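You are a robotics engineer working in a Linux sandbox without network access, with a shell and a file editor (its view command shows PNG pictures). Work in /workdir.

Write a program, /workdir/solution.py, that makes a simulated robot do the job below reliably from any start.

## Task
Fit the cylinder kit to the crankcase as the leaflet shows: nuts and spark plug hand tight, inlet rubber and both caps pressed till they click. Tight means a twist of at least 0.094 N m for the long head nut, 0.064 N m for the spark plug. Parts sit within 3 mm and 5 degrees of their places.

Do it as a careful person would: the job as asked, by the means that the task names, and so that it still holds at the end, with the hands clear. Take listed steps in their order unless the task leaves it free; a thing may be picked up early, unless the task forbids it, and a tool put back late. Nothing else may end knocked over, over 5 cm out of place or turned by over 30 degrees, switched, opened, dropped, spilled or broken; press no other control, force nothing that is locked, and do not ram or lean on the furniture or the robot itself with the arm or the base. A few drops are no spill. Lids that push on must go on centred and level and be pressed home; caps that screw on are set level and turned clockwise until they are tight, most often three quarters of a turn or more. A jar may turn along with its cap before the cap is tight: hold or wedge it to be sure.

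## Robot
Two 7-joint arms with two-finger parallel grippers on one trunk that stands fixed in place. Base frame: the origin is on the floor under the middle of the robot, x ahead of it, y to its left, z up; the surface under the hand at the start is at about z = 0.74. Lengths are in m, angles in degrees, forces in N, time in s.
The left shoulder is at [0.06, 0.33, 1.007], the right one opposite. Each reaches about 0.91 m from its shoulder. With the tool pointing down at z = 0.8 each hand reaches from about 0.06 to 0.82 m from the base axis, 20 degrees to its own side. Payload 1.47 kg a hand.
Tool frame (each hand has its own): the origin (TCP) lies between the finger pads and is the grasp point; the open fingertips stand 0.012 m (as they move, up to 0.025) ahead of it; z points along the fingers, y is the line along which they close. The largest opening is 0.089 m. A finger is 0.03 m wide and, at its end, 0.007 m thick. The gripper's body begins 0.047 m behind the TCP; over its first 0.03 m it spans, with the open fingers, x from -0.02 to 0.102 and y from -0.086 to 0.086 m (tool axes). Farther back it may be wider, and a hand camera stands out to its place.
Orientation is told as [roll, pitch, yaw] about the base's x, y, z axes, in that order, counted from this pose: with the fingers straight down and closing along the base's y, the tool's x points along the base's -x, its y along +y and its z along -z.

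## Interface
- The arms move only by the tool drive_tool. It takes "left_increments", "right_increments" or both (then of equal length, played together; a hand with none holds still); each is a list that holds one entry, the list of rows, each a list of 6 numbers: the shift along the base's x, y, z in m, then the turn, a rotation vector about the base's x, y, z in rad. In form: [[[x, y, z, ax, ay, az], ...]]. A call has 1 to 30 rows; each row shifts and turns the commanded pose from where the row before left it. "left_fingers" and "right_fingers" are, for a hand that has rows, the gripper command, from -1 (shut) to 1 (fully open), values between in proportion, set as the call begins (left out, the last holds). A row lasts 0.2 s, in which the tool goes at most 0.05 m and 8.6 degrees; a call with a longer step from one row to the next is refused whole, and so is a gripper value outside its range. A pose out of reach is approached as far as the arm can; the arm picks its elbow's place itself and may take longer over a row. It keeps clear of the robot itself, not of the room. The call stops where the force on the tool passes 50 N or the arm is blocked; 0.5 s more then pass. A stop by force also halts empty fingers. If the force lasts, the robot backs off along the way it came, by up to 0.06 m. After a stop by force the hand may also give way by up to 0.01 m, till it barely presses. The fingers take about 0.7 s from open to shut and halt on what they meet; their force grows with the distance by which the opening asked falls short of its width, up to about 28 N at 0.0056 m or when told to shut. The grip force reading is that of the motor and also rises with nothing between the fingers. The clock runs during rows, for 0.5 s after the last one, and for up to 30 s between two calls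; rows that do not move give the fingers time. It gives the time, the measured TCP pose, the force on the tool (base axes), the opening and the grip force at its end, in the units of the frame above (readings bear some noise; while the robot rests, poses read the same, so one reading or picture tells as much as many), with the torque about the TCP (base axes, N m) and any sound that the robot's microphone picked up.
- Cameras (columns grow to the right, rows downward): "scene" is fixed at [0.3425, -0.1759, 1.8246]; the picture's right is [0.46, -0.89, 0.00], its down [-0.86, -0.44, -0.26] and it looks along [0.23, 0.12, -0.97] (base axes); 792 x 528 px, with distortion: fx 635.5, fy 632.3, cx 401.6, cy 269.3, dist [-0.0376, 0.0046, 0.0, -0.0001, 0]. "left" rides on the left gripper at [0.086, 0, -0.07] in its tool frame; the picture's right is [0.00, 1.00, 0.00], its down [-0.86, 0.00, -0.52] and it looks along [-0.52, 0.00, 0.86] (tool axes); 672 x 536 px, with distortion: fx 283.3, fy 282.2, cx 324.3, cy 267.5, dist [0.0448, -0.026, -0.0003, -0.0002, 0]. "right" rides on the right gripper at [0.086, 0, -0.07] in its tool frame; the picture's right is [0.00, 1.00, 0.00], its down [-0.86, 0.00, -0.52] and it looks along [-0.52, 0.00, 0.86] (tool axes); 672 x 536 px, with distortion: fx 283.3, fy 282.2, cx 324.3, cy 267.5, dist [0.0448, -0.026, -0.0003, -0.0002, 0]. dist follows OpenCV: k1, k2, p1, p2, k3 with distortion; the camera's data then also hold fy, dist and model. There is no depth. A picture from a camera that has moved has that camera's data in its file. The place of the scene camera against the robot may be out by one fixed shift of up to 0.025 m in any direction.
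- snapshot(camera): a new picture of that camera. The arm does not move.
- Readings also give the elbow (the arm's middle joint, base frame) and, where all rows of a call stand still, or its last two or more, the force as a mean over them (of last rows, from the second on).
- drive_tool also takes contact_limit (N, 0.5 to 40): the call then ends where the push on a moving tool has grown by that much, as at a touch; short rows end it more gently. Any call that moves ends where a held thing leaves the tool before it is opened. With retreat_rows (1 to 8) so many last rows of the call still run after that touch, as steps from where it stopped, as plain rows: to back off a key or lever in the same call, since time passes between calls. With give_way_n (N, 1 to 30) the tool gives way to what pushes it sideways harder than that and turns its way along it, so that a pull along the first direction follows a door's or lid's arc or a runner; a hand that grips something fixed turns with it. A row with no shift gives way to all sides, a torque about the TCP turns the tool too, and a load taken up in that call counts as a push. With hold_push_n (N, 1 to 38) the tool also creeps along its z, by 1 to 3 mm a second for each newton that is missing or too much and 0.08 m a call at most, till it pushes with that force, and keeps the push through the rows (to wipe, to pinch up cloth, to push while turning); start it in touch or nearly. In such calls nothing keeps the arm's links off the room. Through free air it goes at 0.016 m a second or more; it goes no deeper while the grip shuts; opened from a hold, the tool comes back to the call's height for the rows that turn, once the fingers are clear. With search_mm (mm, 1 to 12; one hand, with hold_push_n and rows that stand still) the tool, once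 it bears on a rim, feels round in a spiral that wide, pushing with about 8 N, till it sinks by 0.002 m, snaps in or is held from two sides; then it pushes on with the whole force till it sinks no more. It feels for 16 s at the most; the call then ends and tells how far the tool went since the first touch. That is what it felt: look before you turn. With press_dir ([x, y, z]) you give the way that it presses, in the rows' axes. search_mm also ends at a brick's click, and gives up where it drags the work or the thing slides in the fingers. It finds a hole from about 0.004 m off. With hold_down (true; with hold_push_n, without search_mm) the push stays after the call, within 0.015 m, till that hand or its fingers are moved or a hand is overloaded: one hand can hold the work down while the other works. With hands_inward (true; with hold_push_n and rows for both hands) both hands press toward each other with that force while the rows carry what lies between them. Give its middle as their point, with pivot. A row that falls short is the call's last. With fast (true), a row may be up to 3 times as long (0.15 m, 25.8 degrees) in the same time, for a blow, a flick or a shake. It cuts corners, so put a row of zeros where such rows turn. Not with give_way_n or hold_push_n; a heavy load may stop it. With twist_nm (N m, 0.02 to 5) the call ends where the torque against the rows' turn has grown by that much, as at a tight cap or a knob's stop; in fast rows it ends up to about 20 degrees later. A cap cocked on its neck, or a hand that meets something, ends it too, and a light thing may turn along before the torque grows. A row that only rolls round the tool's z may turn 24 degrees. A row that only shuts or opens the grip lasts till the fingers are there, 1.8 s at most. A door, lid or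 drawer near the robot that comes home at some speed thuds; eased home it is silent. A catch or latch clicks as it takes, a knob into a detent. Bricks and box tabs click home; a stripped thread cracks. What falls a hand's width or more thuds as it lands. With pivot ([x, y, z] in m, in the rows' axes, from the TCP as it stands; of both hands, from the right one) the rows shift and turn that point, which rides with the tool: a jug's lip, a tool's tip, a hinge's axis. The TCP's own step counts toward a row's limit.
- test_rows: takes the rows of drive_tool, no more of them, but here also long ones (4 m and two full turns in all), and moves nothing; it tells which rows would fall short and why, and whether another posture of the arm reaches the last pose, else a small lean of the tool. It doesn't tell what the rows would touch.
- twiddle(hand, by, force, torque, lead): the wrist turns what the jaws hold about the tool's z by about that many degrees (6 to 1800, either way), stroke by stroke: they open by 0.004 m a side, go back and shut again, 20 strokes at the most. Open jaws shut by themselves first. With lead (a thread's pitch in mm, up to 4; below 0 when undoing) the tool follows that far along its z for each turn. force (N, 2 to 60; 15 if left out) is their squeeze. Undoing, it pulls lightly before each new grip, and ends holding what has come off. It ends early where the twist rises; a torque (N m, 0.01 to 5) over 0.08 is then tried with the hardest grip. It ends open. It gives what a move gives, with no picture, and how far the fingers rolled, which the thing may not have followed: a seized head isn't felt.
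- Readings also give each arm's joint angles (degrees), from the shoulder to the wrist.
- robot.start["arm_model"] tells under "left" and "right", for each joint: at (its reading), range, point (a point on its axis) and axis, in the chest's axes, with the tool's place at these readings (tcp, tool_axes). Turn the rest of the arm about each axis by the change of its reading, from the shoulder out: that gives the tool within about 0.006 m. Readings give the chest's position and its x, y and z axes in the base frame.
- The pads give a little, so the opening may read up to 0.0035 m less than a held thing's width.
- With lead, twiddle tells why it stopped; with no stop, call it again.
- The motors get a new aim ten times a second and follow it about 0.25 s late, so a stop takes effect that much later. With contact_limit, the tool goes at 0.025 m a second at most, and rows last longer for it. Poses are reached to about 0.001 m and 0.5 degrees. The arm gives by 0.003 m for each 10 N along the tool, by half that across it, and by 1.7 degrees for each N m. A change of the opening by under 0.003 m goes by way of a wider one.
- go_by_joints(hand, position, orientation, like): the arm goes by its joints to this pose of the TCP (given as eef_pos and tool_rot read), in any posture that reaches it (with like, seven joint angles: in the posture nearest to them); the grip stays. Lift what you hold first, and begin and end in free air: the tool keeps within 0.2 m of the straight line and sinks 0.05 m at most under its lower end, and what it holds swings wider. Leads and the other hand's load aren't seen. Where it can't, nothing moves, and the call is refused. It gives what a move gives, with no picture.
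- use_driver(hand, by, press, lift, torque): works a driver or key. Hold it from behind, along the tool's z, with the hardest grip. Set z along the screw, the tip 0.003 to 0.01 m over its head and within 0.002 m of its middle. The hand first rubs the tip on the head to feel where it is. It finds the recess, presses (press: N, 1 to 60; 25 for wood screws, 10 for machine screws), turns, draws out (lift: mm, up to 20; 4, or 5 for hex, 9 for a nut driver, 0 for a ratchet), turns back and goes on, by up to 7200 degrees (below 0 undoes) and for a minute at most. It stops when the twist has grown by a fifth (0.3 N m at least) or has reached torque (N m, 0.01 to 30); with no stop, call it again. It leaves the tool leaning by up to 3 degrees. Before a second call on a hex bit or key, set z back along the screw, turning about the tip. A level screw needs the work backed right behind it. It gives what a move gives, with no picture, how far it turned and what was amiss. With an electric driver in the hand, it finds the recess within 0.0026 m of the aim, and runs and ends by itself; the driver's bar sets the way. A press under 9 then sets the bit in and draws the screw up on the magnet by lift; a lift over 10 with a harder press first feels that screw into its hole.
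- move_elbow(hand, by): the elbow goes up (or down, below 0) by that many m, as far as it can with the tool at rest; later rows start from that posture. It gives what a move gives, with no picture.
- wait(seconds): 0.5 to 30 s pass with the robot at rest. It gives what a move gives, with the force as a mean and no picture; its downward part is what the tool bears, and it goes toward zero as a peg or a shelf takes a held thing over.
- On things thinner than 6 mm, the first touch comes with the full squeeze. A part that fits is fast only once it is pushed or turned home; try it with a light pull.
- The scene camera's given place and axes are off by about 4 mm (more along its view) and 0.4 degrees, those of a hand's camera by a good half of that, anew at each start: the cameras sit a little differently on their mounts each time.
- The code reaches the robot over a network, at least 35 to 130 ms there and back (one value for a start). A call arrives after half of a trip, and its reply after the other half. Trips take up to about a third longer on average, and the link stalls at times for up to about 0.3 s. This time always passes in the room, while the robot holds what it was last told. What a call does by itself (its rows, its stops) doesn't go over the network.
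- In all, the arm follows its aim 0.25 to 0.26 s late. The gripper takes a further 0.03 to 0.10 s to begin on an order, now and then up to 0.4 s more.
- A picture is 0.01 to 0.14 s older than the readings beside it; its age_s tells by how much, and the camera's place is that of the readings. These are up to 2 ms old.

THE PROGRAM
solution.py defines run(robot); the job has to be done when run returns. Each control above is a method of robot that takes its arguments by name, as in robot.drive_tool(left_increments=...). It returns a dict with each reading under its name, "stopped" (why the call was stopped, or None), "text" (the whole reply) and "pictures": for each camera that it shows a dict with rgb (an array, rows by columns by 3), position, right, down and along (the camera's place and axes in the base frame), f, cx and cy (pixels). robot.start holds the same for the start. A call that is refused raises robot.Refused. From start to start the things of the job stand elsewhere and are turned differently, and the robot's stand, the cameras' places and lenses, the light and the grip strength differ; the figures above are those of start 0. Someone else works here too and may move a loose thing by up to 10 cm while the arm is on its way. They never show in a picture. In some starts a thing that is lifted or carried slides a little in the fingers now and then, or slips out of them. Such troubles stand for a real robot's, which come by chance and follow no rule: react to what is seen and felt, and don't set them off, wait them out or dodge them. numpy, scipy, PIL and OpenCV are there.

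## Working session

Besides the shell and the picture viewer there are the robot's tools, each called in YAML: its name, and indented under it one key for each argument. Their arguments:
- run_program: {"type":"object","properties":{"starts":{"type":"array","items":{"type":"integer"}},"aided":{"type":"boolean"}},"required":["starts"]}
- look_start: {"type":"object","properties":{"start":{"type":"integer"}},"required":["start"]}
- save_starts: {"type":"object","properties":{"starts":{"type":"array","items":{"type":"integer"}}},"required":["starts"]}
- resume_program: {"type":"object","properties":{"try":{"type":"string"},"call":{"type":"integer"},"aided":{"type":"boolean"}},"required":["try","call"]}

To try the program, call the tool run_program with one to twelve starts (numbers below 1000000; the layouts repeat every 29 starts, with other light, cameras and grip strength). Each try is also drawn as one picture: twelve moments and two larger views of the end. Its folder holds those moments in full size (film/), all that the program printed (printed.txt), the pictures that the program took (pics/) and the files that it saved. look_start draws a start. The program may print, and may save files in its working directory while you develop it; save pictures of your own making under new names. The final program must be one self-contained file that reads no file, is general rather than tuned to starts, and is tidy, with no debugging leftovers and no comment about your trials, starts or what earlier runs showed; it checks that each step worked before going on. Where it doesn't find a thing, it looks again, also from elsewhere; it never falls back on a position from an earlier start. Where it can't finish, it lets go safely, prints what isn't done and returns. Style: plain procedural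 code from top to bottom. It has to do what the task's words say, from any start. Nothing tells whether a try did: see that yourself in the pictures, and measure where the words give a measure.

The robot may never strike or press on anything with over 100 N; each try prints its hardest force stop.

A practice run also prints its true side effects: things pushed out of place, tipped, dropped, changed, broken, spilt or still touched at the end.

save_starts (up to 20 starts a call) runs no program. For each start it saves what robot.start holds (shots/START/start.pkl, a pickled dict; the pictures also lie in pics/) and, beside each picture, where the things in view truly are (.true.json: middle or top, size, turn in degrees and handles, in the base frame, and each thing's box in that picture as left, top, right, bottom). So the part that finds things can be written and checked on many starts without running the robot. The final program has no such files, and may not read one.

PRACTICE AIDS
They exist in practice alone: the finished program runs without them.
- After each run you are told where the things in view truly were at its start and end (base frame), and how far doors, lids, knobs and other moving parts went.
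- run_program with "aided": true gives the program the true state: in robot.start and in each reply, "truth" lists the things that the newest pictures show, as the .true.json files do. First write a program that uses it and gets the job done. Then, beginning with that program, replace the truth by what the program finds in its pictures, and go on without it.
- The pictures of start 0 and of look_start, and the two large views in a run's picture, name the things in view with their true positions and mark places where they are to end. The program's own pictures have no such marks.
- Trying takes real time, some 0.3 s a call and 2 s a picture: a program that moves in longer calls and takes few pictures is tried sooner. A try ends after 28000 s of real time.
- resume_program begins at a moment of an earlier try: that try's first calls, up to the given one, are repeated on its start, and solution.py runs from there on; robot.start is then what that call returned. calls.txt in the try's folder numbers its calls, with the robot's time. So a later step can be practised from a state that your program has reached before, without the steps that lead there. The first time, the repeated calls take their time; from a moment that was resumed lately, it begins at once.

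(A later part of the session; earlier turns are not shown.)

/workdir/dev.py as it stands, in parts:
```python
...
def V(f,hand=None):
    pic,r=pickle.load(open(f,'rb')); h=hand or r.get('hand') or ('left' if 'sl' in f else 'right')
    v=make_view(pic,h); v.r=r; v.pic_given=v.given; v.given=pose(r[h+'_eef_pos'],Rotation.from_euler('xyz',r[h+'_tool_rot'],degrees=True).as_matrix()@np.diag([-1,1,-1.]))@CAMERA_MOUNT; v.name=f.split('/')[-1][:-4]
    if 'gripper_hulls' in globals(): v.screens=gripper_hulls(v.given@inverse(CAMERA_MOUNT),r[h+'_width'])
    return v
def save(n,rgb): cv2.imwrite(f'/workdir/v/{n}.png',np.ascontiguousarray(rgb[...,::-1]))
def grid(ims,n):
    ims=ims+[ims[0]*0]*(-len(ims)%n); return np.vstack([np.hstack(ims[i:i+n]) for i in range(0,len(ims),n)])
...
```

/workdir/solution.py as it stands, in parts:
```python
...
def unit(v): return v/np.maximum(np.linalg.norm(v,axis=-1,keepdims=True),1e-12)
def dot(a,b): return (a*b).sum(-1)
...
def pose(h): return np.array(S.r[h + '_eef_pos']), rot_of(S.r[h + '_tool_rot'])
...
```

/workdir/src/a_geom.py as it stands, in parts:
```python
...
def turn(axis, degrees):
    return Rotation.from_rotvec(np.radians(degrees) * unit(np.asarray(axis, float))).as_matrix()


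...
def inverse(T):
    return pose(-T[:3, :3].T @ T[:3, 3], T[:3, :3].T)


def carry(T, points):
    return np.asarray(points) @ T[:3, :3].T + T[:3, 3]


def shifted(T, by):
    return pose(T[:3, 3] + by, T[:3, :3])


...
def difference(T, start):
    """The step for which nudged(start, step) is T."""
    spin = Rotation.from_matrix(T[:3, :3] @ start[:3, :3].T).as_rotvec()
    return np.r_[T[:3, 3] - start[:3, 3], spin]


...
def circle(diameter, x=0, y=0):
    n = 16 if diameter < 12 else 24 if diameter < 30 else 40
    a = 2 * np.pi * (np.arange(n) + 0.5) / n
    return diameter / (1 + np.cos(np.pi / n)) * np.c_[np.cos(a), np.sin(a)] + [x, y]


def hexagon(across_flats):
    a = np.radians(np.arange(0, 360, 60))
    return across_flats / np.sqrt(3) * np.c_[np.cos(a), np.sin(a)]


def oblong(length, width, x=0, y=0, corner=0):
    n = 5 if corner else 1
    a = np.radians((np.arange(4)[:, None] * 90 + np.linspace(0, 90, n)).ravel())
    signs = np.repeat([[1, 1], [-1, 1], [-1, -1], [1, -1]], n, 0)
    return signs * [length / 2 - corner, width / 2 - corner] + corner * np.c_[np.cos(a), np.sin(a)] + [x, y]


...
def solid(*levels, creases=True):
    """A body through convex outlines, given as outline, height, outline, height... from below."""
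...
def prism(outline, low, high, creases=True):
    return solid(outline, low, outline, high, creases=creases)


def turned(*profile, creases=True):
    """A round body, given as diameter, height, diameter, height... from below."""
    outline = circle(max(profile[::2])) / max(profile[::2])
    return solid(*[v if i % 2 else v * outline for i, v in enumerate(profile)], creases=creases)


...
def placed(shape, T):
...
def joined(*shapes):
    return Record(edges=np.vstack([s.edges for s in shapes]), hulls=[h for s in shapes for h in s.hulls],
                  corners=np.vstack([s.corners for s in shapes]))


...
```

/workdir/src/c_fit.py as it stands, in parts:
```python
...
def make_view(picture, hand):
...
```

run_program:
  starts: [20]
  aided: true

```text
start 20: the program ran to its end; ended at 128 s after 106 calls; force stops 0; side effects: none; picture: runs/013_start20/film.png
truly, at the start (base frame, m): crankcase stand middle [0.498, -0.004, 0.833], turned -85.0 degrees; hollow dowel middle [0.355, 0.275, 0.757], turned 18.0 degrees; hollow dowel middle [0.432, 0.399, 0.748], turned -173.0 degrees; green base gasket middle [0.408, 0.207, 0.758], turned -89.0 degrees; cylinder barrel middle [0.598, 0.257, 0.791], turned -32.0 degrees; copper head gasket middle [0.456, 0.322, 0.758], turned -89.0 degrees; cylinder head middle [0.543, -0.179, 0.767], turned -24.0 degrees; head washer middle [0.395, -0.16, 0.758], turned -90.0 degrees; head washer middle [0.395, -0.202, 0.758], turned -90.0 degrees; head washer middle [0.395, -0.244, 0.758], turned -90.0 degrees; head washer middle [0.395, -0.286, 0.758], turned -90.0 degrees; reed valve block middle [0.56, 0.369, 0.765], turned -89.0 degrees; long head nut middle [0.325, -0.214, 0.753], turned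 -136.0 degrees; long head nut middle [0.324, -0.047, 0.753], turned 165.0 degrees; long head nut middle [0.675, -0.133, 0.753], turned 23.0 degrees; long head nut middle [0.337, 0.038, 0.753], turned -88.0 degrees
truly, at the end (base frame, m): crankcase stand middle [0.498, -0.004, 0.833], turned -85.0 degrees; hollow dowel middle [0.355, 0.275, 0.757], turned 18.0 degrees; hollow dowel middle [0.432, 0.399, 0.748], turned -173.0 degrees; green base gasket middle [0.408, 0.207, 0.758], turned -89.0 degrees; cylinder barrel middle [0.598, 0.257, 0.791], turned -32.0 degrees; copper head gasket middle [0.456, 0.322, 0.758], turned -89.0 degrees; cylinder head middle [0.543, -0.179, 0.767], turned -24.0 degrees; head washer middle [0.395, -0.16, 0.758], turned -90.0 degrees; head washer middle [0.395, -0.202, 0.758], turned -90.0 degrees; head washer middle [0.395, -0.244, 0.758], turned -90.0 degrees; head washer middle [0.395, -0.286, 0.758], turned -90.0 degrees; reed valve block middle [0.56, 0.369, 0.765], turned -89.0 degrees; long head nut middle [0.325, -0.214, 0.753], turned -136.0 degrees; long head nut middle [0.324, -0.047, 0.753], turned 165.0 degrees; long head nut middle [0.675, -0.133, 0.753], turned 23.0 degrees; long head nut middle [0.337, 0.038, 0.753], turned -88.0 degrees
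```

```bash
cd /workdir && cat runs/013_start20/log.txt | tr -s ' '
```

```text
1 [10. 0. 0.] [0. 0. 0.] -> [ 9.4 0. -0.1] [ 9.1 0. -0.1] [ 0.1 -0. -0.2]
1 [10. 0. 0.] [0. 0. 0.] -> [10.5 0.2 0.4] [10.2 0.1 0.4] [0. 0. 0.]
1 [10. 0. 0.] [0. 0. 0.] -> [10.6 0. -0.5] [10.7 -0.1 -0.6] [0. 0. 0.]
1 [10. 0. 0.] [0. 0. 0.] -> [9.2 0.1 0.1] [ 8.9 -0.2 0. ] [0. 0. 0.]
1 [10. 0. 0.] [0. 0. 0.] -> [10.9 -0.1 0.2] [10.8 -0.3 0.4] [0. 0. 0.]
1 [-10. 0. 0.] [0. 0. 0.] -> [-11.1 -0.6 0.5] [-10.8 -0.4 0.3] [0. 0. 0.]
1 [-10. 0. 0.] [0. 0. 0.] -> [-9.2 0.1 -0.4] [-9. 0.2 -0.3] [0. 0. 0.]
1 [-10. 0. 0.] [0. 0. 0.] -> [-10.3 0.7 0.1] [-10.1 1. 0.1] [0. 0. 0.]
1 [-10. 0. 0.] [0. 0. 0.] -> [-10.2 -1.6 -0.3] [-9.9 -1.7 -0.2] [0. 0. 0.]
1 [-10. 0. 0.] [0. 0. 0.] -> [-9.7 0.6 0.5] [-9.4 0.6 0.6] [0. 0. 0.]
1 [0. 0. 0.] [0. 0. 0.] -> [-0.1 0.1 0. ] [-0.1 0.1 0. ] [0. 0. 0.]
1 [0. 0. 0.] [0. 0. 0.] -> [0. 0. 0.] [0. 0. 0.] [0. 0. 0.]
1 [0. 0. 0.] [0. 0. 0.] -> [ 0. -0.1 0. ] [0. 0. 0.] [0. 0. 0.]
1 [0. 0. 0.] [0. 0. 0.] -> [0. 0. 0.] [0. 0. 0.] [0. 0. 0.]
1 [0. 0.3 0. ] [0. 0. 0.] -> [-0.7 0.5 0. ] [-0.7 0.4 0. ] [0. 0. 0.]
1 [0. 0.3 0. ] [0. 0. 0.] -> [0. 0. 0.] [0. 0. 0.] [0. 0. 0.]
1 [0. 0.3 0. ] [0. 0. 0.] -> [0. 0. 0.] [0. 0. 0.] [0. 0. 0.]
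1 [0. 0.3 0. ] [0. 0. 0.] -> [-0.6 0.9 0.2] [-0.6 0.9 0.2] [0. 0. 0.]
1 [0. 0.3 0. ] [0. 0. 0.] -> [0.9 0.9 0. ] [0.8 0.8 0. ] [0. 0. 0.]
1 [0. 0.3 0. ] [0. 0. 0.] -> [-0.3 -0.3 -1.4] [-0.2 -0.4 -1.3] [0. 0. 0.]
1 [0. 0.3 0. ] [0. 0. 0.] -> [0. 0. 0.] [0. 0. 0.] [0. 0. 0.]
1 [0. 0.3 0. ] [0. 0. 0.] -> [0.2 1.7 0.2] [0.2 1.5 0.2] [0. 0. 0.]
1 [ 0. -1. 0.] [0. 0. 0.] -> [ 0. -1.3 0.1] [ 0. -1.2 0.1] [0. 0. 0.]
1 [ 0. -1. 0.] [0. 0. 0.] -> [-0.1 -1.4 -0.1] [-0.1 -1.2 -0.1] [0. 0. 0.]
1 [ 0. -1. 0.] [0. 0. 0.] -> [ 0.7 -0.9 0. ] [ 0.8 -0.9 0. ] [0. 0. 0.]
1 [ 0. -1. 0.] [0. 0. 0.] -> [-0.5 -1.8 1.1] [-0.5 -1.7 0.9] [0. 0. 0.]
5 [ 0. 0. -10.] [0. 0. 0.] -> [ -0.4 0.8 -11.5] [ -0.3 0.7 -11.3] [0. 0. 0.]
5 [ 0. 0. -10.] [0. 0. 0.] -> [-0.1 0.4 -9.6] [ 0. 0.3 -9.2] [0. 0. 0.]
5 [ 0. 0. -10.] [0. 0. 0.] -> [ 0.3 -0.9 -9.7] [ 0.2 -0.8 -9.5] [0. 0. 0.]
5 [ 0. 0. -10.] [0. 0. 0.] -> [ -0.5 -0.4 -10.9] [ -0.3 0. -10.8] [0. 0. 0.]
9 [ 0. 0. 10.] [0. 0. 0.] -> [1.3 0. 9.8] [1.3 0. 9.8] [0. 0. 0.]
9 [ 0. 0. 10.] [0. 0. 0.] -> [-0.8 0.7 9.9] [-0.8 0.7 9.9] [0. 0. 0.]
9 [ 0. 0. 10.] [0. 0. 0.] -> [-0.5 -0.1 9.8] [-0.5 -0.1 9.8] [0. 0. 0.]
9 [ 0. 0. 10.] [0. 0. 0.] -> [ 0.4 0. 10.1] [ 0.4 0. 10.2] [0. 0. 0.]
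2 [0. 0. 0.] [0. 0. 0.] -> [-0.5 0.4 0.6] [-0.7 0.6 0.2] [0. 0. 0.]
2 [0. 0. 0.] [0. 0. 0.] -> [ 0.3 -0.4 -0.1] [ 0.3 -0.4 0. ] [0. 0. 0.]
2 [0. 0. 0.] [0. 0. 0.] -> [0.5 0.6 0.6] [0.5 0.6 0.7] [0. 0. 0.]
2 [0. 0. 0.] [0. 0. 0.] -> [-0.5 -0.8 0.4] [-0.4 -0.7 0.4] [0. 0. 0.]
6 [0. 0.3 0. ] [0. 0. 0.] -> [-0.1 0. 0.4] [-0.1 0. 0.4] [0. 0. 0.]
6 [0. 0.3 0. ] [0. 0. 0.] -> [ 0.1 -0.1 -0.8] [ 0.1 -0.1 -0.8] [0. 0. 0.]
6 [0. 0.3 0. ] [0. 0. 0.] -> [1. 0.9 0.2] [1. 0.9 0.1] [0. 0. 0.]
6 [0. 0.3 0. ] [0. 0. 0.] -> [-0.3 -0.1 0.1] [-0.3 -0.1 0.1] [0. 0. 0.]
10 [ 0. 0. -10.] [0. 0. 0.] -> [ 0. 0.1 -10.7] [ 0. 0.1 -10.5] [0. 0. 0.]
10 [ 0. 0. -10.] [0. 0. 0.] -> [ -0.6 0.6 -10.2] [ -0.6 0.6 -10.1] [0. 0. 0.]
10 [ 0. 0. -10.] [0. 0. 0.] -> [ 0. 0.2 -9.1] [ 0.1 -0.2 -8.9] [0. 0. 0.]
10 [ 0. 0. 10.] [0. 0. 0.] -> [0.1 0.3 9.2] [0.2 0.2 9.2] [0. 0. 0.]
10 [ 0. 0. 10.] [0. 0. 0.] -> [ 0.6 -0.7 9.5] [ 0.6 -0.7 9.5] [0. 0. 0.]
10 [ 0. 0. 10.] [0. 0. 0.] -> [-0.2 0.4 10.6] [-0.3 0.3 10.5] [0. 0. 0.]
1 [0. 0. 0.] [0.2 0. 0. ] -> [0. 0. 0.] [0. 0. 0.] [0. 0. 0.]
1 [0. 0. 0.] [0.2 0. 0. ] -> [-0.9 0.3 0.1] [-0.9 0.4 0.1] [ 0.7 -0. 0. ]
1 [0. 0. 0.] [0.2 0. 0. ] -> [0. 0. 0.] [0. 0. 0.] [0. 0. 0.]
1 [0. 0. 0.] [0.2 0. 0. ] -> [0. 0. 0.] [0. 0. 0.] [0. 0. 0.]
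```

```bash
cd /workdir
cat > src/b_parts.py <<'EOF'
# ---------------------------------------------------------------- the kit (sizes in mm)

TABLE, BOARD, DECK = 0.740, 0.749, 0.832
STUDS = [(23, 23), (-23, -23), (23, -23), (-23, 23)]      # the first two take the dowels
STUD_TOP, PORT_X, PORT_TOP = 94, 82, -16
SIDEWAYS = turn(X, 90)


def plain(shape):
    """The shape as something that only hides what lies behind it."""
    return Record(edges=shape.edges[:0], hulls=shape.hulls, corners=shape.corners)


def holes(diameter, height, facing=1):
    return [rim(circle(diameter, x, y), height, facing) for x, y in STUDS]


def washer_shape(outside, inside, height):
    return joined(prism(circle(outside), 0, height), rim(circle(inside), height), rim(circle(inside), 0, -1))


CRANKCASE = joined(
    prism(oblong(189, 139, 28), -92, -80), prism(oblong(72, 70.4, corner=6.4), -17, 0),
    rim(circle(47), 0), prism(circle(37.4), 3, 44), *[prism(circle(5.1, x, y), 0, 93.6, False) for x, y in STUDS],
    prism(oblong(53.7, 44.1, PORT_X), -41, PORT_TOP), rim(oblong(27, 21, PORT_X), PORT_TOP),
    plain(prism(oblong(78, 68), -80, -17)), plain(prism(oblong(76, 48, 72), -80, -26)),
    plain(placed(turned(58, 0, 58, 56), pose([0, 0, -46 * MM], SIDEWAYS))),
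    plain(placed(turned(20, -62, 20, 64), pose([0, 0, -46 * MM], SIDEWAYS))))

BARREL = joined(
    *[prism(oblong(89.6, 83.8, corner=11.6), 64 - 7 * i, 66 - 7 * i) for i in range(8)],
    plain(prism(oblong(56, 56), 5, 64)), prism(oblong(61, 61, corner=4), 0, 7),
    prism(circle(45.3), -15, 0), prism(circle(44.6), 66, 68.5), rim(circle(40.2), 68.5),
    *holes(9.4, 66), *holes(9.6, 0, -1),
    placed(joined(turned(30.5, 20, 30.5, 56, 33.5, 56, 33.5, 61), rim(circle(21.5), 61)), pose([0, 0, 27.5 * MM], SIDEWAYS)))

HEAD = joined(
    prism(oblong(89.4, 83.4, corner=11.6), 0, 14), prism(circle(25.8), 14, 25.6), rim(circle(15.3), 25.6), *holes(7.6, 14),
    *[prism(oblong(2.2, length, side * x), 14, 25.5) for side in (1, -1) for x, length in ((35, 71.3), (42.4, 61.3))],
    *[prism(oblong(2.2, 23.5, x, y), 14, 25.5) for x in (-11, -3.7, 3.7, 11) for y in (-28.8, 28.8)])

SHAPES = {
    'dowel': washer_shape(9, 6.2, 15.6),
    'base gasket': joined(prism(oblong(61, 61, corner=3), 0, 1.5), rim(circle(47.2), 1.5), *holes(10.1, 1.5)),
    'barrel': BARREL,
    'head gasket': washer_shape(55, 45.8, 1.5),
    'head': HEAD,
    'washer': washer_shape(14.8, 7.2, 1.6),
    'nut': joined(prism(circle(13), 0, 9), prism(hexagon(13), 9, 26.7), rim(circle(6.5), 0, -1)),
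    'spark plug': joined(prism(circle(13.5), 0, 12.5), prism(hexagon(20.9), 12.5, 22.7),
                         turned(18, 22.7, 16, 27.5, 12, 27.5, 12, 54.5, 8.3, 56.6, 6.3, 56.6, 6.3, 63.8)),
    'plug cap': turned(20.7, 0, 20.7, 29.5, 17.7, 33.3, 17.7, 43, 9.8, 49.8),
    'reed block': joined(prism(oblong(46, 38), 0, 7.5), rim(oblong(19.2, 13), 7.5),
                         solid(oblong(25, 3.3), -24.5, oblong(26, 20), -3.5, oblong(26, 20), 0)),
    'inlet rubber': joined(prism(oblong(46, 37.5), 0, 3.4), turned(29.2, 3.4, 29.2, 31.9, 26.2, 33.4),
                           rim(circle(21.2), 33.4), prism(circle(29.6), 11, 18.2), prism(oblong(18, 12), -7.4, 0)),
    'inlet cap': prism(circle(34.6), 0, 11.9),
}
EOF
cat > src/d_arm.py <<'EOF'
# ---------------------------------------------------------------- the arms

ROBOT = Record(link=None, now=None)
DOWN = np.diag([-1.0, 1.0, -1.0])
SHOULDER = {'left': np.array([0.06, 0.33, 1.007]), 'right': np.array([0.06, -0.33, 1.007])}
UPPER_ARM, FOREARM = 0.2977, 0.3512
STILL = [np.zeros(6)]


def call(control, **arguments):
    ROBOT.now = getattr(ROBOT.link, control)(**arguments)
    return ROBOT.now


def tool(hand):
    spin = Rotation.from_euler('xyz', ROBOT.now[hand + '_tool_rot'], degrees=True)
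    return pose(ROBOT.now[hand + '_eef_pos'], spin.as_matrix() @ DOWN)


def opening(hand):
    return ROBOT.now[hand + '_width']


def force(hand):
    return np.array(ROBOT.now[hand + '_wrist_force'])


def fingertip(width):
    """How far the fingertips stand ahead of the TCP at that opening."""
    return np.sqrt(0.055 ** 2 - (width / 2 - 0.009) ** 2) - 0.030


def gripper_boxes(width):
    """The hand as boxes in the tool's frame: lowest corner, highest corner."""
    w, tip = width / 2 / MM, fingertip(width) / MM
    side = [(-15.7, w, tip - 43, 15.7, w + 6.7, tip), (-10.5, w, tip - 45, 10.5, w + 13, tip - 7),
            (-15, min(w, 12), -50, 15, w + 22, tip - 40), (-10, 0, -60, 10, w + 52, tip - 55)]
    side += [(x0, -y1, z0, x1, -y0, z1) for x0, y0, z0, x1, y1, z1 in side]
    body = [(-38, -54, -160, 38, 54, -47), (-20, -86, -110, 20, 86, -47), (0, -22, -110, 104, 22, -52)]
    return MM * np.array(side + body).reshape(-1, 2, 3)


def gripper_hulls(T, width, margin=1.0 * MM):
    boxes = gripper_boxes(width)[:-1]
    normals = np.vstack([T[:3, :3].T, -T[:3, :3].T])
    return [np.c_[normals, np.r_[high, -low] + margin + normals @ T[:3, 3]] for low, high in boxes]


def posture(hand, T):
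    """The arm with its elbow up and the tool at T: joint angles, stretch, elbow and wrist."""
    x, z = T[..., :3, 0], T[..., :3, 2]
    flange = T[..., :3, 3] - 0.247 * z - SHOULDER[hand]
    fore = unit(flange * [1, 1, 0])
    for _ in range(12):
        aside = unit(fore - dot(fore, z)[..., None] * z)
        wrist = flange - 0.076 * aside
        stretch, out = np.linalg.norm(wrist, axis=-1), unit(wrist * [1, 1, 0])
        slope, d = np.arctan2(wrist[..., 2], dot(wrist, out)), np.clip(stretch, 0.06, 0.6487)
        upper = slope + np.arccos((UPPER_ARM ** 2 + d ** 2 - FOREARM ** 2) / (2 * UPPER_ARM * d))
        lower = slope - np.arccos((FOREARM ** 2 + d ** 2 - UPPER_ARM ** 2) / (2 * FOREARM * d)) - np.radians(12.75)
        fore = np.cos(lower)[..., None] * out + np.sin(lower)[..., None] * Z
    elbow = UPPER_ARM * (np.cos(upper)[..., None] * out + np.sin(upper)[..., None] * Z)
    upper = upper + np.radians(10.16)
    hinge, knuckle, s = np.cross(Z, out), unit(np.cross(fore, z)), 1 if hand == 'right' else -1
    joints = [s * np.arctan2(out[..., 1], out[..., 0]), np.pi / 2 - upper, 0 * upper, upper - lower,
              s * np.arctan2(dot(np.cross(hinge, knuckle), fore), dot(hinge, knuckle)),
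              np.arccos(np.clip(dot(fore, z), -1, 1)), s * np.arctan2(dot(np.cross(aside, x), z), dot(aside, x))]
    return np.degrees(np.stack(joints, -1)), stretch, elbow + SHOULDER[hand], wrist + SHOULDER[hand]


def drive(hand, rows, width=None, **options):
    """Plays rows of steps; gives why the robot stopped, or None."""
    if width is not None:
        options[hand + '_fingers'] = float(np.clip(width / 0.0445 - 1, -1, 1))
    for i in range(0, len(rows), 30):
        options[hand + '_increments'] = [[[float(v) for v in row] for row in rows[i:i + 30]]]
        if call('drive_tool', **options)['stopped']:
            break
    return ROBOT.now['stopped']


def steps_between(start, end, pace=0.04):
    step = difference(end, start)
    n = int(max(np.linalg.norm(step[:3]) / pace, np.linalg.norm(step[3:]) / np.radians(7.5))) + 1
    return [step / n] * n


def glide(hand, T, pace=0.04, **options):
    return drive(hand, steps_between(tool(hand), T, pace) + 2 * STILL, **options)


def set_fingers(hand, width):
    return drive(hand, 3 * STILL, width)


def jump(hand, T):
    """Goes to T joint by joint, into the posture with the elbow up."""
    spin = Rotation.from_matrix(T[:3, :3] @ DOWN).as_euler('xyz', degrees=True)
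    try:
        call('go_by_joints', hand=hand, position=T[:3, 3].tolist(), orientation=spin.tolist(),
             like=posture(hand, T)[0].tolist())
    except ROBOT.link.Refused:
        return False
    return not ROBOT.now['stopped']


def photograph(hand):
    view = make_view(ROBOT.link.snapshot(camera=hand)['pictures'][hand], hand)
    view.given = tool(hand) @ CAMERA_MOUNT
    view.screens = [hull for h in SHOULDER for hull in gripper_hulls(tool(h), opening(h))]
    return view
EOF
cat > xlib.py <<'EOF'
# ---- experiment helpers (not part of the solution)
import pickle
np.set_printoptions(precision=2,suppress=True,linewidth=200)
def init(robot): ROBOT.link=robot; ROBOT.now=robot.start; ROBOT.f=open('log.txt','w')
def log(*a): print(*a,file=ROBOT.f,flush=True)
def snap(h,name):
    r=ROBOT.link.snapshot(camera=h); d={k:v for k,v in ROBOT.now.items() if k!='pictures'}; d['truth']=r.get('truth'); d['hand']=h
    pickle.dump((r['pictures'][h],d),open(name+'.pkl','wb'))
def st(h,tag):
    T=tool(h); t=ROBOT.now['text']; import re
    extra=[l for l in t.split('\n') if not re.match(r'(left|right)_|chest|clock',l)]
    log(tag,'tcp',T[:3,3]*1000,'tipz-deck %.1f'%((T[2,3]+T[2,2]*fingertip(opening(h))-DECK)*1000),'w %.1f'%(opening(h)*1000),'F',force(h),'M',np.array(ROBOT.now[h+'_ft_torque']),' | '.join(extra)[:330])
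def down(yaw,tilt=0): return turn(Z,yaw)@turn(Y,-tilt)@DOWN
def tipat(p,yaw,w,dx=0,tilt=0):
    R=down(yaw,tilt); return pose(np.array(p)-R@[dx,0,fingertip(w)],R)
def over(h,T,z=1.0):
    a=tool(h)
    if a[2,3]<z-0.005: glide(h,shifted(a,[0,0,z-a[2,3]]))
    a=tool(h); b=shifted(T,[0,0,max(z-T[2,3],0)])
    ja,jb=posture(h,a)[0][6],posture(h,b)[0][6]
    if abs(ja-jb)>100: 
        if not jump(h,b): log('jump refused')
    glide(h,b)
def settle(h,T,within=0.25*MM):
    for k in range(12):
        e=difference(T,tool(h))
        if np.linalg.norm(e[:2])<within and abs(e[2])<2*within: break
        e[:3]*=0.5; drive(h,[np.r_[0,0,2*MM,0,0,0]+e,np.r_[0,0,-2*MM,0,0,0]]+2*STILL)
    return k
def look_pose(target,dist,elev,az,up=14):
    R=down(az,90-elev-31.16+up); e,a=np.radians(elev),np.radians(az)
    c=np.array(target)-dist*np.array([np.cos(e)*np.cos(a),np.cos(e)*np.sin(a),-np.sin(e)])
    return pose(c-R@CAMERA_MOUNT[:3,3],R)
C=pose([0.4953,0.0241,DECK],turn(Z,-85.1))
def at(x,y,z): return carry(C,np.array([x,y,z])*MM)
EOF
cat > mk.sh <<'EOF'
#!/bin/bash
# experiment build: src pieces + xlib + given file
cd /workdir; cat src/a_*.py src/b_*.py src/c_*.py src/d_*.py xlib.py "$1" > solution.py
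EOF
chmod +x mk.sh; cat > x1.py <<'EOF'
def run(robot):
    init(robot); h='left'
    jump('right',pose([0.33,-0.25,1.1],down(-60))); jump(h,pose([0.35,0.3,1.05],down(60)))
    for k,(p,(sx,sy)) in enumerate((([0.4316,0.3996,TABLE],STUDS[0]),([0.355,0.275,BOARD],STUDS[1]))):
        G=tipat(np.array(p)+[0,0,0.007],50,0.009)
        set_fingers(h,0.025); over(h,G); glide(h,shifted(G,[0,0,0.03])); snap(h,f'pre{k}'); glide(h,G,0.01); st(h,'at')
        set_fingers(h,0); st(h,'shut'); rel=inverse(tool(h))@pose(p); snap(h,f'shut{k}'); rel[1,3]=0; log('rel',rel[:3,3]*1000)
        glide(h,shifted(G,[0,0,0.03]),0.01); snap(h,f'held{k}')
        R=down(-85.1+45+180 if k==0 else -85.1+45); 
        R=down(-85.1+45+180) 
        P=pose(at(sx,sy,97)-R@rel[:3,3],R); over(h,P,1.0); glide(h,P,0.01); log('settle',settle(h,P)); st(h,'above'); snap(h,f'above{k}')
        drive(h,[np.r_[0,0,-1*MM,0,0,0]]*14,contact_limit=3); st(h,'in')
        snap(h,f'in{k}')
        if ROBOT.now['stopped']:
            drive(h,3*STILL,hold_push_n=6,search_mm=3); st(h,'search')
        d=(DECK+0.047-tool(h)[2,3]+fingertip(0.009))
        drive(h,[np.r_[0,0,d/15,0,0,0]]*15,contact_limit=5); st(h,'down'); snap(h,f'down{k}')
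        set_fingers(h,0.016); st(h,'open'); snap(h,f'rel{k}')
        glide(h,shifted(tool(h),[0,0,0.08]),0.02); st(h,'up')
    set_fingers(h,0.089); L=look_pose(at(0,0,10),0.2,50,40); over(h,L); glide(h,L); snap(h,'end')
EOF
./mk.sh x1.py; python3 -c "
import solution as s,time
print({k:len(v.edges) for k,v in s.SHAPES.items()},len(s.CRANKCASE.edges))"
```

```text
{'dowel': 192, 'base gasket': 420, 'barrel': 5448, 'head gasket': 440, 'head': 2120, 'washer': 104, 'nut': 286, 'spark plug': 1140, 'plug cap': 864, 'reed block': 396, 'inlet rubber': 1044, 'inlet cap': 400} 5670
```

run_program:
  starts: [20]
  aided: true

```text
start 20: the program ran to its end; ended at 94 s after 65 calls; force stops 0; side effects: none; picture: runs/014_start20/film.png
truly, at the start (base frame, m): crankcase stand middle [0.498, -0.004, 0.833], turned -85.0 degrees; hollow dowel middle [0.355, 0.275, 0.757], turned 18.0 degrees; hollow dowel middle [0.432, 0.399, 0.748], turned -173.0 degrees; green base gasket middle [0.408, 0.207, 0.758], turned -89.0 degrees; cylinder barrel middle [0.598, 0.257, 0.791], turned -32.0 degrees; copper head gasket middle [0.456, 0.322, 0.758], turned -89.0 degrees; cylinder head middle [0.543, -0.179, 0.767], turned -24.0 degrees; head washer middle [0.395, -0.16, 0.758], turned -90.0 degrees; head washer middle [0.395, -0.202, 0.758], turned -90.0 degrees; head washer middle [0.395, -0.244, 0.758], turned -90.0 degrees; head washer middle [0.395, -0.286, 0.758], turned -90.0 degrees; reed valve block middle [0.56, 0.369, 0.765], turned -89.0 degrees; long head nut middle [0.325, -0.214, 0.753], turned -136.0 degrees; long head nut middle [0.324, -0.047, 0.753], turned 165.0 degrees; long head nut middle [0.675, -0.133, 0.753], turned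 23.0 degrees; long head nut middle [0.337, 0.038, 0.753], turned -88.0 degrees
truly, at the end (base frame, m): crankcase stand middle [0.498, -0.004, 0.833], turned -85.0 degrees; hollow dowel middle [0.47, 0.045, 0.834], turned 108.0 degrees; hollow dowel middle [0.521, 0.003, 0.834], turned -74.0 degrees; green base gasket middle [0.408, 0.207, 0.758], turned -89.0 degrees; cylinder barrel middle [0.598, 0.257, 0.791], turned -32.0 degrees; copper head gasket middle [0.456, 0.322, 0.758], turned -89.0 degrees; cylinder head middle [0.543, -0.179, 0.767], turned -24.0 degrees; head washer middle [0.395, -0.16, 0.758], turned -90.0 degrees; head washer middle [0.395, -0.202, 0.758], turned -90.0 degrees; head washer middle [0.395, -0.244, 0.758], turned -90.0 degrees; head washer middle [0.395, -0.286, 0.758], turned -90.0 degrees; reed valve block middle [0.56, 0.369, 0.765], turned -89.0 degrees; long head nut middle [0.325, -0.214, 0.753], turned -136.0 degrees; long head nut middle [0.324, -0.047, 0.753], turned 165.0 degrees; long head nut middle [0.675, -0.133, 0.753], turned 23.0 degrees; spark plug middle [0.431, -0.325, 0.781], turned 80.0 degrees
```

```bash
cd /workdir && cat runs/014_start20/log.txt | tr -s ' '; python3 -c "
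from dev import *
import cv2
ims=[]
for n in 'pre0 held0 above0 in0 down0 rel0 above1 rel1 end'.split():
    v=V(f'runs/014_start20/{n}.pkl'); im=np.clip(255*(v.rgb/255)**0.75,0,255).astype(np.uint8)[::-1,::-1][170:430,210:470]; im=cv2.resize(im,None,fx=1.5,fy=1.5,interpolation=cv2.INTER_CUBIC); cv2.putText(im,n,(5,15),0,.5,(255,255,0)); ims.append(im)
save('a',grid(ims,5))"
```

```text
at tcp [430.2 399.8 773.7] tipz-deck -83.2 w 24.6 F [-0.4 -0.1 -1.1] M [ 0.03 -0.02 0.01] left joints allow a turn about the tool's z of: [30.0, -360.0]
shut tcp [430.2 399.7 773.8] tipz-deck -83.0 w 8.9 F [0.4 0.3 0.3] M [0. 0.01 0. ] left joints allow a turn about the tool's z of: [30.0, -360.0]
rel [-0.64 0. 33.81]
settle 11
above tcp [520.6 2.2 963. ] tipz-deck 106.2 w 8.9 F [ 0. -0.2 -0.7] M [0.02 0.02 0. ] left joints allow a turn about the tool's z of: [180.0, -190.0]
in tcp [520.9 2.8 949.1] tipz-deck 92.3 w 8.9 F [0.4 0. 0.5] M [-0.01 -0.01 -0.03] left joints allow a turn about the tool's z of: [180.0, -190.0]
down tcp [520.5 2.1 904.1] tipz-deck 47.3 w 8.9 F [-0.5 0.4 -0.4] M [ 0.02 -0.02 -0.03] left joints allow a turn about the tool's z of: [180.0, -190.0]
open tcp [520.4 2.1 904.1] tipz-deck 47.1 w 16.2 F [-0.2 -0.3 -0.2] M [ 0. -0.01 -0.01] left joints allow a turn about the tool's z of: [180.0, -190.0]
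up tcp [520.5 3.2 984.7] tipz-deck 127.7 w 16.2 F [-1.1 0.4 -0.5] M [ 0.03 -0.01 -0.01] left joints allow a turn about the tool's z of: [180.0, -180.0]
at tcp [354.3 275.8 780.3] tipz-deck -76.6 w 25.0 F [ 0.1 -0.8 -0.2] M [-0.01 0. 0.01] left joints allow a turn about the tool's z of: [60.0, -340.0]
shut tcp [354.3 275.8 780.4] tipz-deck -76.4 w 8.5 F [0.5 0.2 0.3] M [-0.02 0.03 0. ] left joints allow a turn about the tool's z of: [60.0, -340.0]
rel [ 0.05 0. 31.39]
settle 2
above tcp [470.5 45.3 960.4] tipz-deck 103.6 w 8.5 F [-0.6 -0.3 0. ] M [ 0.04 -0.01 0. ] left joints allow a turn about the tool's z of: [170.0, -180.0]
in tcp [470.1 45. 946.4] tipz-deck 89.6 w 8.5 F [ 0.8 -0.3 -0.4] M [0.05 0. 0. ] left joints allow a turn about the tool's z of: [170.0, -180.0]
down tcp [470.5 45.1 904.2] tipz-deck 47.4 w 8.5 F [ 0.4 -0.5 -0.5] M [-0.01 -0.03 0.02] left joints allow a turn about the tool's z of: [170.0, -180.0]
open tcp [470.3 44.8 903.9] tipz-deck 46.9 w 15.7 F [ 0. -0.2 -0.8] M [0. 0.02 0.02] left joints allow a turn about the tool's z of: [170.0, -180.0]
up tcp [471. 44.3 984.4] tipz-deck 127.4 w 15.7 F [-0.8 -0.1 0.7] M [0.04 0.02 0.01] left joints allow a turn about the tool's z of: [170.0, -180.0]
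```

View /workdir/v/a.png

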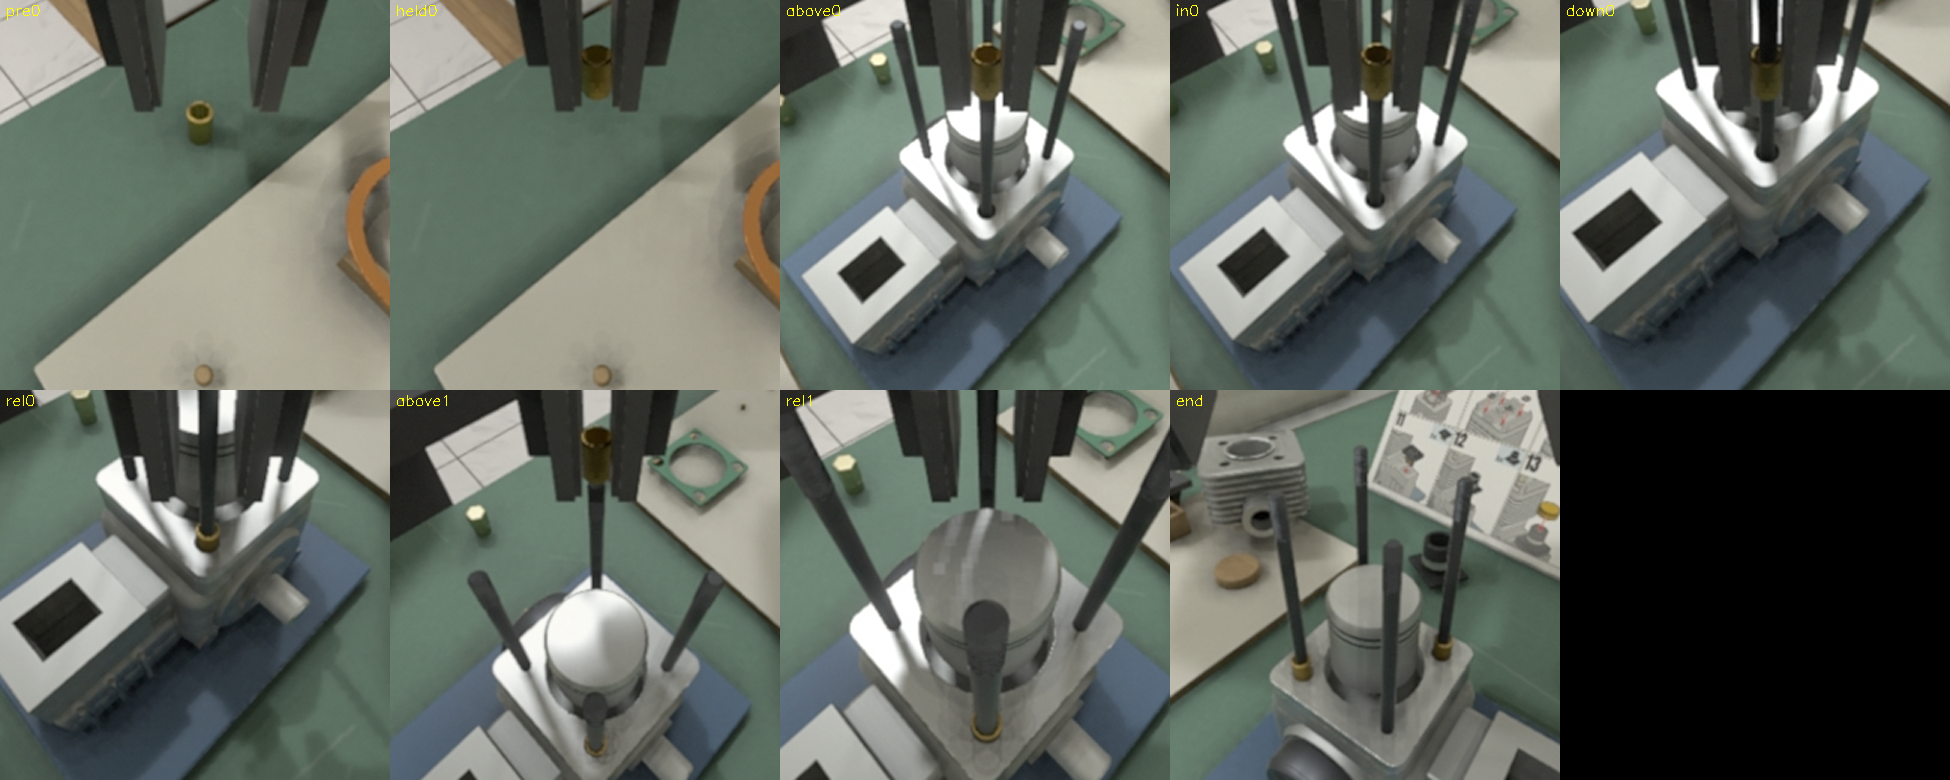

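```bash
cd /workdir && cat >> xlib.py <<'EOF'
def take(h,tag,P,G,wo,wg):
    """P part pose, G tool pose"""
    set_fingers(h,wo); over(h,G); glide(h,shifted(G,[0,0,0.04])); snap(h,tag+'_pre'); glide(h,G,0.01); settle(h,G,0.5*MM); st(h,tag+' at')
    set_fingers(h,wg); st(h,'shut'); rel=inverse(tool(h))@P; log('rel',rel[:3,3]*1000); rel[1,3]=0
    glide(h,shifted(tool(h),[0,0,0.03]),0.01); st(h,'lifted'); snap(h,tag+'_held'); return rel
def lower(h,d,lim=4,row=1.0):
    return drive(h,[np.r_[0,0,-row*MM,0,0,0]]*int(round(d/row)),contact_limit=lim)
def zof(h,rel): return ((tool(h)@rel)[2,3]-DECK)*1000
def inspect(h,tag,z,az=40,el=45,d=0.2,x=0):
    set_fingers(h,0.089); L=look_pose(at(x,0,z),d,el,az); over(h,L,1.03); glide(h,L); snap(h,tag)
EOF
cat > x2.py <<'EOF'
def run(robot):
    init(robot); h='left'
    P=pose([0.4078,0.207,0.7573],turn(Z,-89.1))
    rel=take(h,'green',P,tipat(P[:3,3]-[0,0,0.003],90.9,0.061),0.075,0.055)
    T=C@pose([0,0,0.097])@inverse(rel); over(h,T,1.0); glide(h,T,0.01); settle(h,T); snap(h,'green_above')
    lower(h,12,3); st(h,'in %.1f'%zof(h,rel)); lower(h,50,4,2); st(h,'down %.1f'%zof(h,rel)); snap(h,'green_down')
    T=C@pose([0,0,zof(h,rel)*MM])@inverse(rel); settle(h,T); set_fingers(h,0.07); st(h,'open'); snap(h,'green_rel'); glide(h,shifted(tool(h),[0,0,0.09]),0.02)
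    inspect(h,'green_end',5)
    P=pose([0.6029,0.2657,0.764],turn(Z,-32.3))
    rel=take(h,'barrel',P,tipat(P[:3,3]+[0,0,0.045],-32.3+180,0.084),0.089,0.0)
    T=C@pose([0,0,0.097])@inverse(rel); over(h,shifted(T,[0,0,0.02]),1.04); st(h,'over'); glide(h,T,0.01); settle(h,T); snap(h,'barrel_above')
    for k in range(4):
        s=lower(h,26,6,2); st(h,'down %.1f'%zof(h,rel))
        if s: break
    snap(h,'barrel_down')
    drive(h,3*STILL,hold_push_n=8,search_mm=3); st(h,'search %.1f'%zof(h,rel))
    set_fingers(h,0.089); st(h,'open'); glide(h,shifted(tool(h),[0,0,0.06]),0.02); st(h,'up')
    inspect(h,'barrel_end',30,el=35,d=0.22)
    P=pose([0.4565,0.3216,0.7568],turn(Z,0))
    rel=take(h,'copper',P,tipat(P[:3,3]-[0,0,0.002],90.9,0.055),0.07,0.05)
    T=C@pose([0,0,0.097],turn(Z,90))@inverse(rel); over(h,T,1.0); glide(h,T,0.01); settle(h,T); snap(h,'copper_above')
    lower(h,34,3); st(h,'down %.1f'%zof(h,rel)); snap(h,'copper_down'); set_fingers(h,0.063); st(h,'open'); glide(h,shifted(tool(h),[0,0,0.06]),0.02)
    inspect(h,'copper_end',65,el=55)
EOF
./mk.sh x2.py
```

```text
(no output)
```

resume_program:
  try: "014_start20"
  call: 65
  aided: true

```text
start 20: the program ran to its end; ended at 265 s after 107 calls; force stops 0; side effects: none; picture: runs/015_start20/film.png
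truly, at the start (base frame, m): crankcase stand middle [0.498, -0.004, 0.833], turned -85.0 degrees; hollow dowel middle [0.355, 0.275, 0.757], turned 18.0 degrees; hollow dowel middle [0.432, 0.399, 0.748], turned -173.0 degrees; green base gasket middle [0.408, 0.207, 0.758], turned -89.0 degrees; cylinder barrel middle [0.598, 0.257, 0.791], turned -32.0 degrees; copper head gasket middle [0.456, 0.322, 0.758], turned -89.0 degrees; cylinder head middle [0.543, -0.179, 0.767], turned -24.0 degrees; head washer middle [0.395, -0.16, 0.758], turned -90.0 degrees; head washer middle [0.395, -0.202, 0.758], turned -90.0 degrees; head washer middle [0.395, -0.244, 0.758], turned -90.0 degrees; head washer middle [0.395, -0.286, 0.758], turned -90.0 degrees; reed valve block middle [0.56, 0.369, 0.765], turned -89.0 degrees; long head nut middle [0.325, -0.214, 0.753], turned -136.0 degrees; long head nut middle [0.324, -0.047, 0.753], turned 165.0 degrees; long head nut middle [0.675, -0.133, 0.753], turned 23.0 degrees; long head nut middle [0.337, 0.038, 0.753], turned -88.0 degrees
truly, at the end (base frame, m): crankcase stand middle [0.498, -0.004, 0.833], turned -85.0 degrees; cylinder barrel middle [0.487, 0.023, 0.861], turned -85.0 degrees; copper head gasket middle [0.496, 0.024, 0.901], turned -86.0 degrees; cylinder head middle [0.543, -0.179, 0.767], turned -24.0 degrees; head washer middle [0.395, -0.16, 0.758], turned -90.0 degrees; head washer middle [0.395, -0.202, 0.758], turned -90.0 degrees; head washer middle [0.395, -0.244, 0.758], turned -90.0 degrees; head washer middle [0.395, -0.286, 0.758], turned -90.0 degrees; reed valve block middle [0.56, 0.369, 0.765], turned -89.0 degrees; long head nut middle [0.325, -0.214, 0.753], turned -136.0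 degrees; long head nut middle [0.324, -0.047, 0.753], turned 165.0 degrees; long head nut middle [0.675, -0.133, 0.753], turned 23.0 degrees; long head nut middle [0.337, 0.038, 0.753], turned -88.0 degrees; spark plug middle [0.431, -0.325, 0.781], turned 80.0 degrees; red plug cap middle [0.653, -0.414, 0.765], turned 123.0 degrees; inlet rubber middle [0.66, 0.089, 0.76], turned -118.0 degrees
```

```bash
cd /workdir && sed -i "s/re.match(r'(left|right)_|chest|clock',l)/re.match(r'(left|right)[_ ]|chest|clock',l)/" xlib.py && cat > sh.py <<'EOF'
# sh.py run names... : crops of hand pictures
from dev import *
import re
d=glob.glob(f'runs/{sys.argv[1]}_*')[0]; ims=[]
if os.path.exists(d+'/log.txt'): print(re.sub(r' +',' ',re.sub(r'(left|right) joints allow.*?\]','',open(d+'/log.txt').read())))
for n in sys.argv[2:]:
    v=V(f'{d}/{n}.pkl'); im=np.clip(255*(v.rgb/255)**0.75,0,255).astype(np.uint8)[::-1,::-1][150:450,198:498]; im=cv2.resize(im,None,fx=1.25,fy=1.25,interpolation=cv2.INTER_CUBIC); cv2.putText(im,n,(5,15),0,.5,(255,255,0)); ims.append(im)
if ims: save('a',grid(ims,min(len(ims),5 if len(ims)>8 else 4)))
EOF
python3 sh.py 015 green_held green_above green_down green_end barrel_held barrel_above barrel_down copper_above copper_down copper_end
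```

```text
green at tcp [408. 207.1 775.8] tipz-deck -73.3 w 74.8 F [-0.5 0.2 0.8] M [-0.02 0.04 -0.05] 
shut tcp [408. 207.1 775.8] tipz-deck -76.9 w 60.5 F [-0.5 0. -0.6] M [-0.01 0. 0.02] 
rel [ 0. 0.23 18.5 ]
lifted tcp [409. 206. 805.9] tipz-deck -46.8 w 60.5 F [-0.7 0.6 0. ] M [0.03 0.04 0.01] 
in 84.3 tcp [495.5 23.2 934.8] tipz-deck 82.1 w 60.5 F [0.5 0.8 0.5] M [0.02 0.02 0.03] 
down 34.7 tcp [494.8 23.2 885.2] tipz-deck 32.5 w 60.5 F [-0.5 1.2 -0.3] M [0. 0.01 0. ] 
open tcp [495.3 24.3 885.2] tipz-deck 34.9 w 70.5 F [ 0.2 -0.2 0.3] M [-0.02 0. -0.02] 
barrel at tcp [602.8 265.8 823. ] tipz-deck -21.1 w 88.8 F [ 0.1 -0.1 0.3] M [0.02 0.04 0.01] 
shut tcp [602.7 265.6 823.1] tipz-deck -22.8 w 84.3 F [-0.5 -0.3 0.3] M [ 0.1 0.02 -0.01] 
rel [ 0.43 -0.19 59.1 ]
lifted tcp [602.7 264.8 853.2] tipz-deck 7.3 w 84.3 F [ 0.4 -0.9 -6.1] M [-0.02 -0.03 0.01] 
over tcp [ 495.5 25.8 1040.7] tipz-deck 194.8 w 84.3 F [-0.5 0.1 -5.6] M [-0.06 0. -0.01] 
down 70.2 tcp [495.4 24.5 961.3] tipz-deck 115.4 w 84.3 F [ 0.4 -0.2 -5.2] M [ 0. -0.04 0.01] 
down 43.9 tcp [495.5 24.8 935. ] tipz-deck 89.1 w 84.3 F [ 0. -0.1 -5.9] M [-0.03 -0.02 -0.03] 
down 18.5 tcp [496. 24.7 909.6] tipz-deck 63.7 w 84.3 F [ 0. 0.2 -5.9] M [0.01 0.01 0. ] 
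down 15.7 tcp [496. 24.5 906.8] tipz-deck 60.9 w 84.3 F [-1.2 -0.4 -3.7] M [0.03 0.02 0. ] | stopped in row 5 (left hand): the force on the tool changed by as much as was asked; the commanded pose now lies on the row's line, as far along as the tool got
search 7.5 tcp [496.2 24.7 898.6] tipz-deck 52.7 w 84.3 F [ 1.3 -1. -3.9] M [-0.06 -0.03 -0.03] | the left tool went since the first touch: [0.0, 0.0004, -0.0081] | stopped in row 3 (left hand): it sank and bears again, or is held from two sides; the commanded pose is now the measured one
open tcp [496.1 24.7 898.5] tipz-deck 54.5 w 89.0 F [ 0.4 -0.2 -0.1] M [-0.03 -0.02 -0.03] 
up tcp [496.8 24.2 957.7] tipz-deck 113.7 w 89.0 F [-0.4 0.2 0.1] M [-0.01 0.01 0.01] 
copper at tcp [456.6 321.9 776. ] tipz-deck -74.4 w 70.1 F [-0.3 -0.2 0.3] M [-0.01 -0.03 0. ] 
shut tcp [456.6 322. 776. ] tipz-deck -77.8 w 54.9 F [-0.3 -0.7 -0.5] M [ 0. -0.01 -0.02] 
rel [ 0.33 0.17 19.2 ]
lifted tcp [456.5 322. 806.4] tipz-deck -47.4 w 54.9 F [-0.2 -0.1 -0.2] M [ 0.03 -0.01 0.02] 
down 71.1 tcp [495. 24.7 922.3] tipz-deck 68.5 w 54.9 F [ 0.1 -0.4 0.6] M [-0.03 0.06 0.01] | stopped in row 29 (left hand): the force on the tool changed by as much as was asked; the commanded pose now lies on the row's line, as far along as the tool got
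open tcp [494.9 24.7 922.3] tipz-deck 70.2 w 63.4 F [ 0.5 -0.1 -0.7] M [ 0.02 -0.03 0.02] 
```

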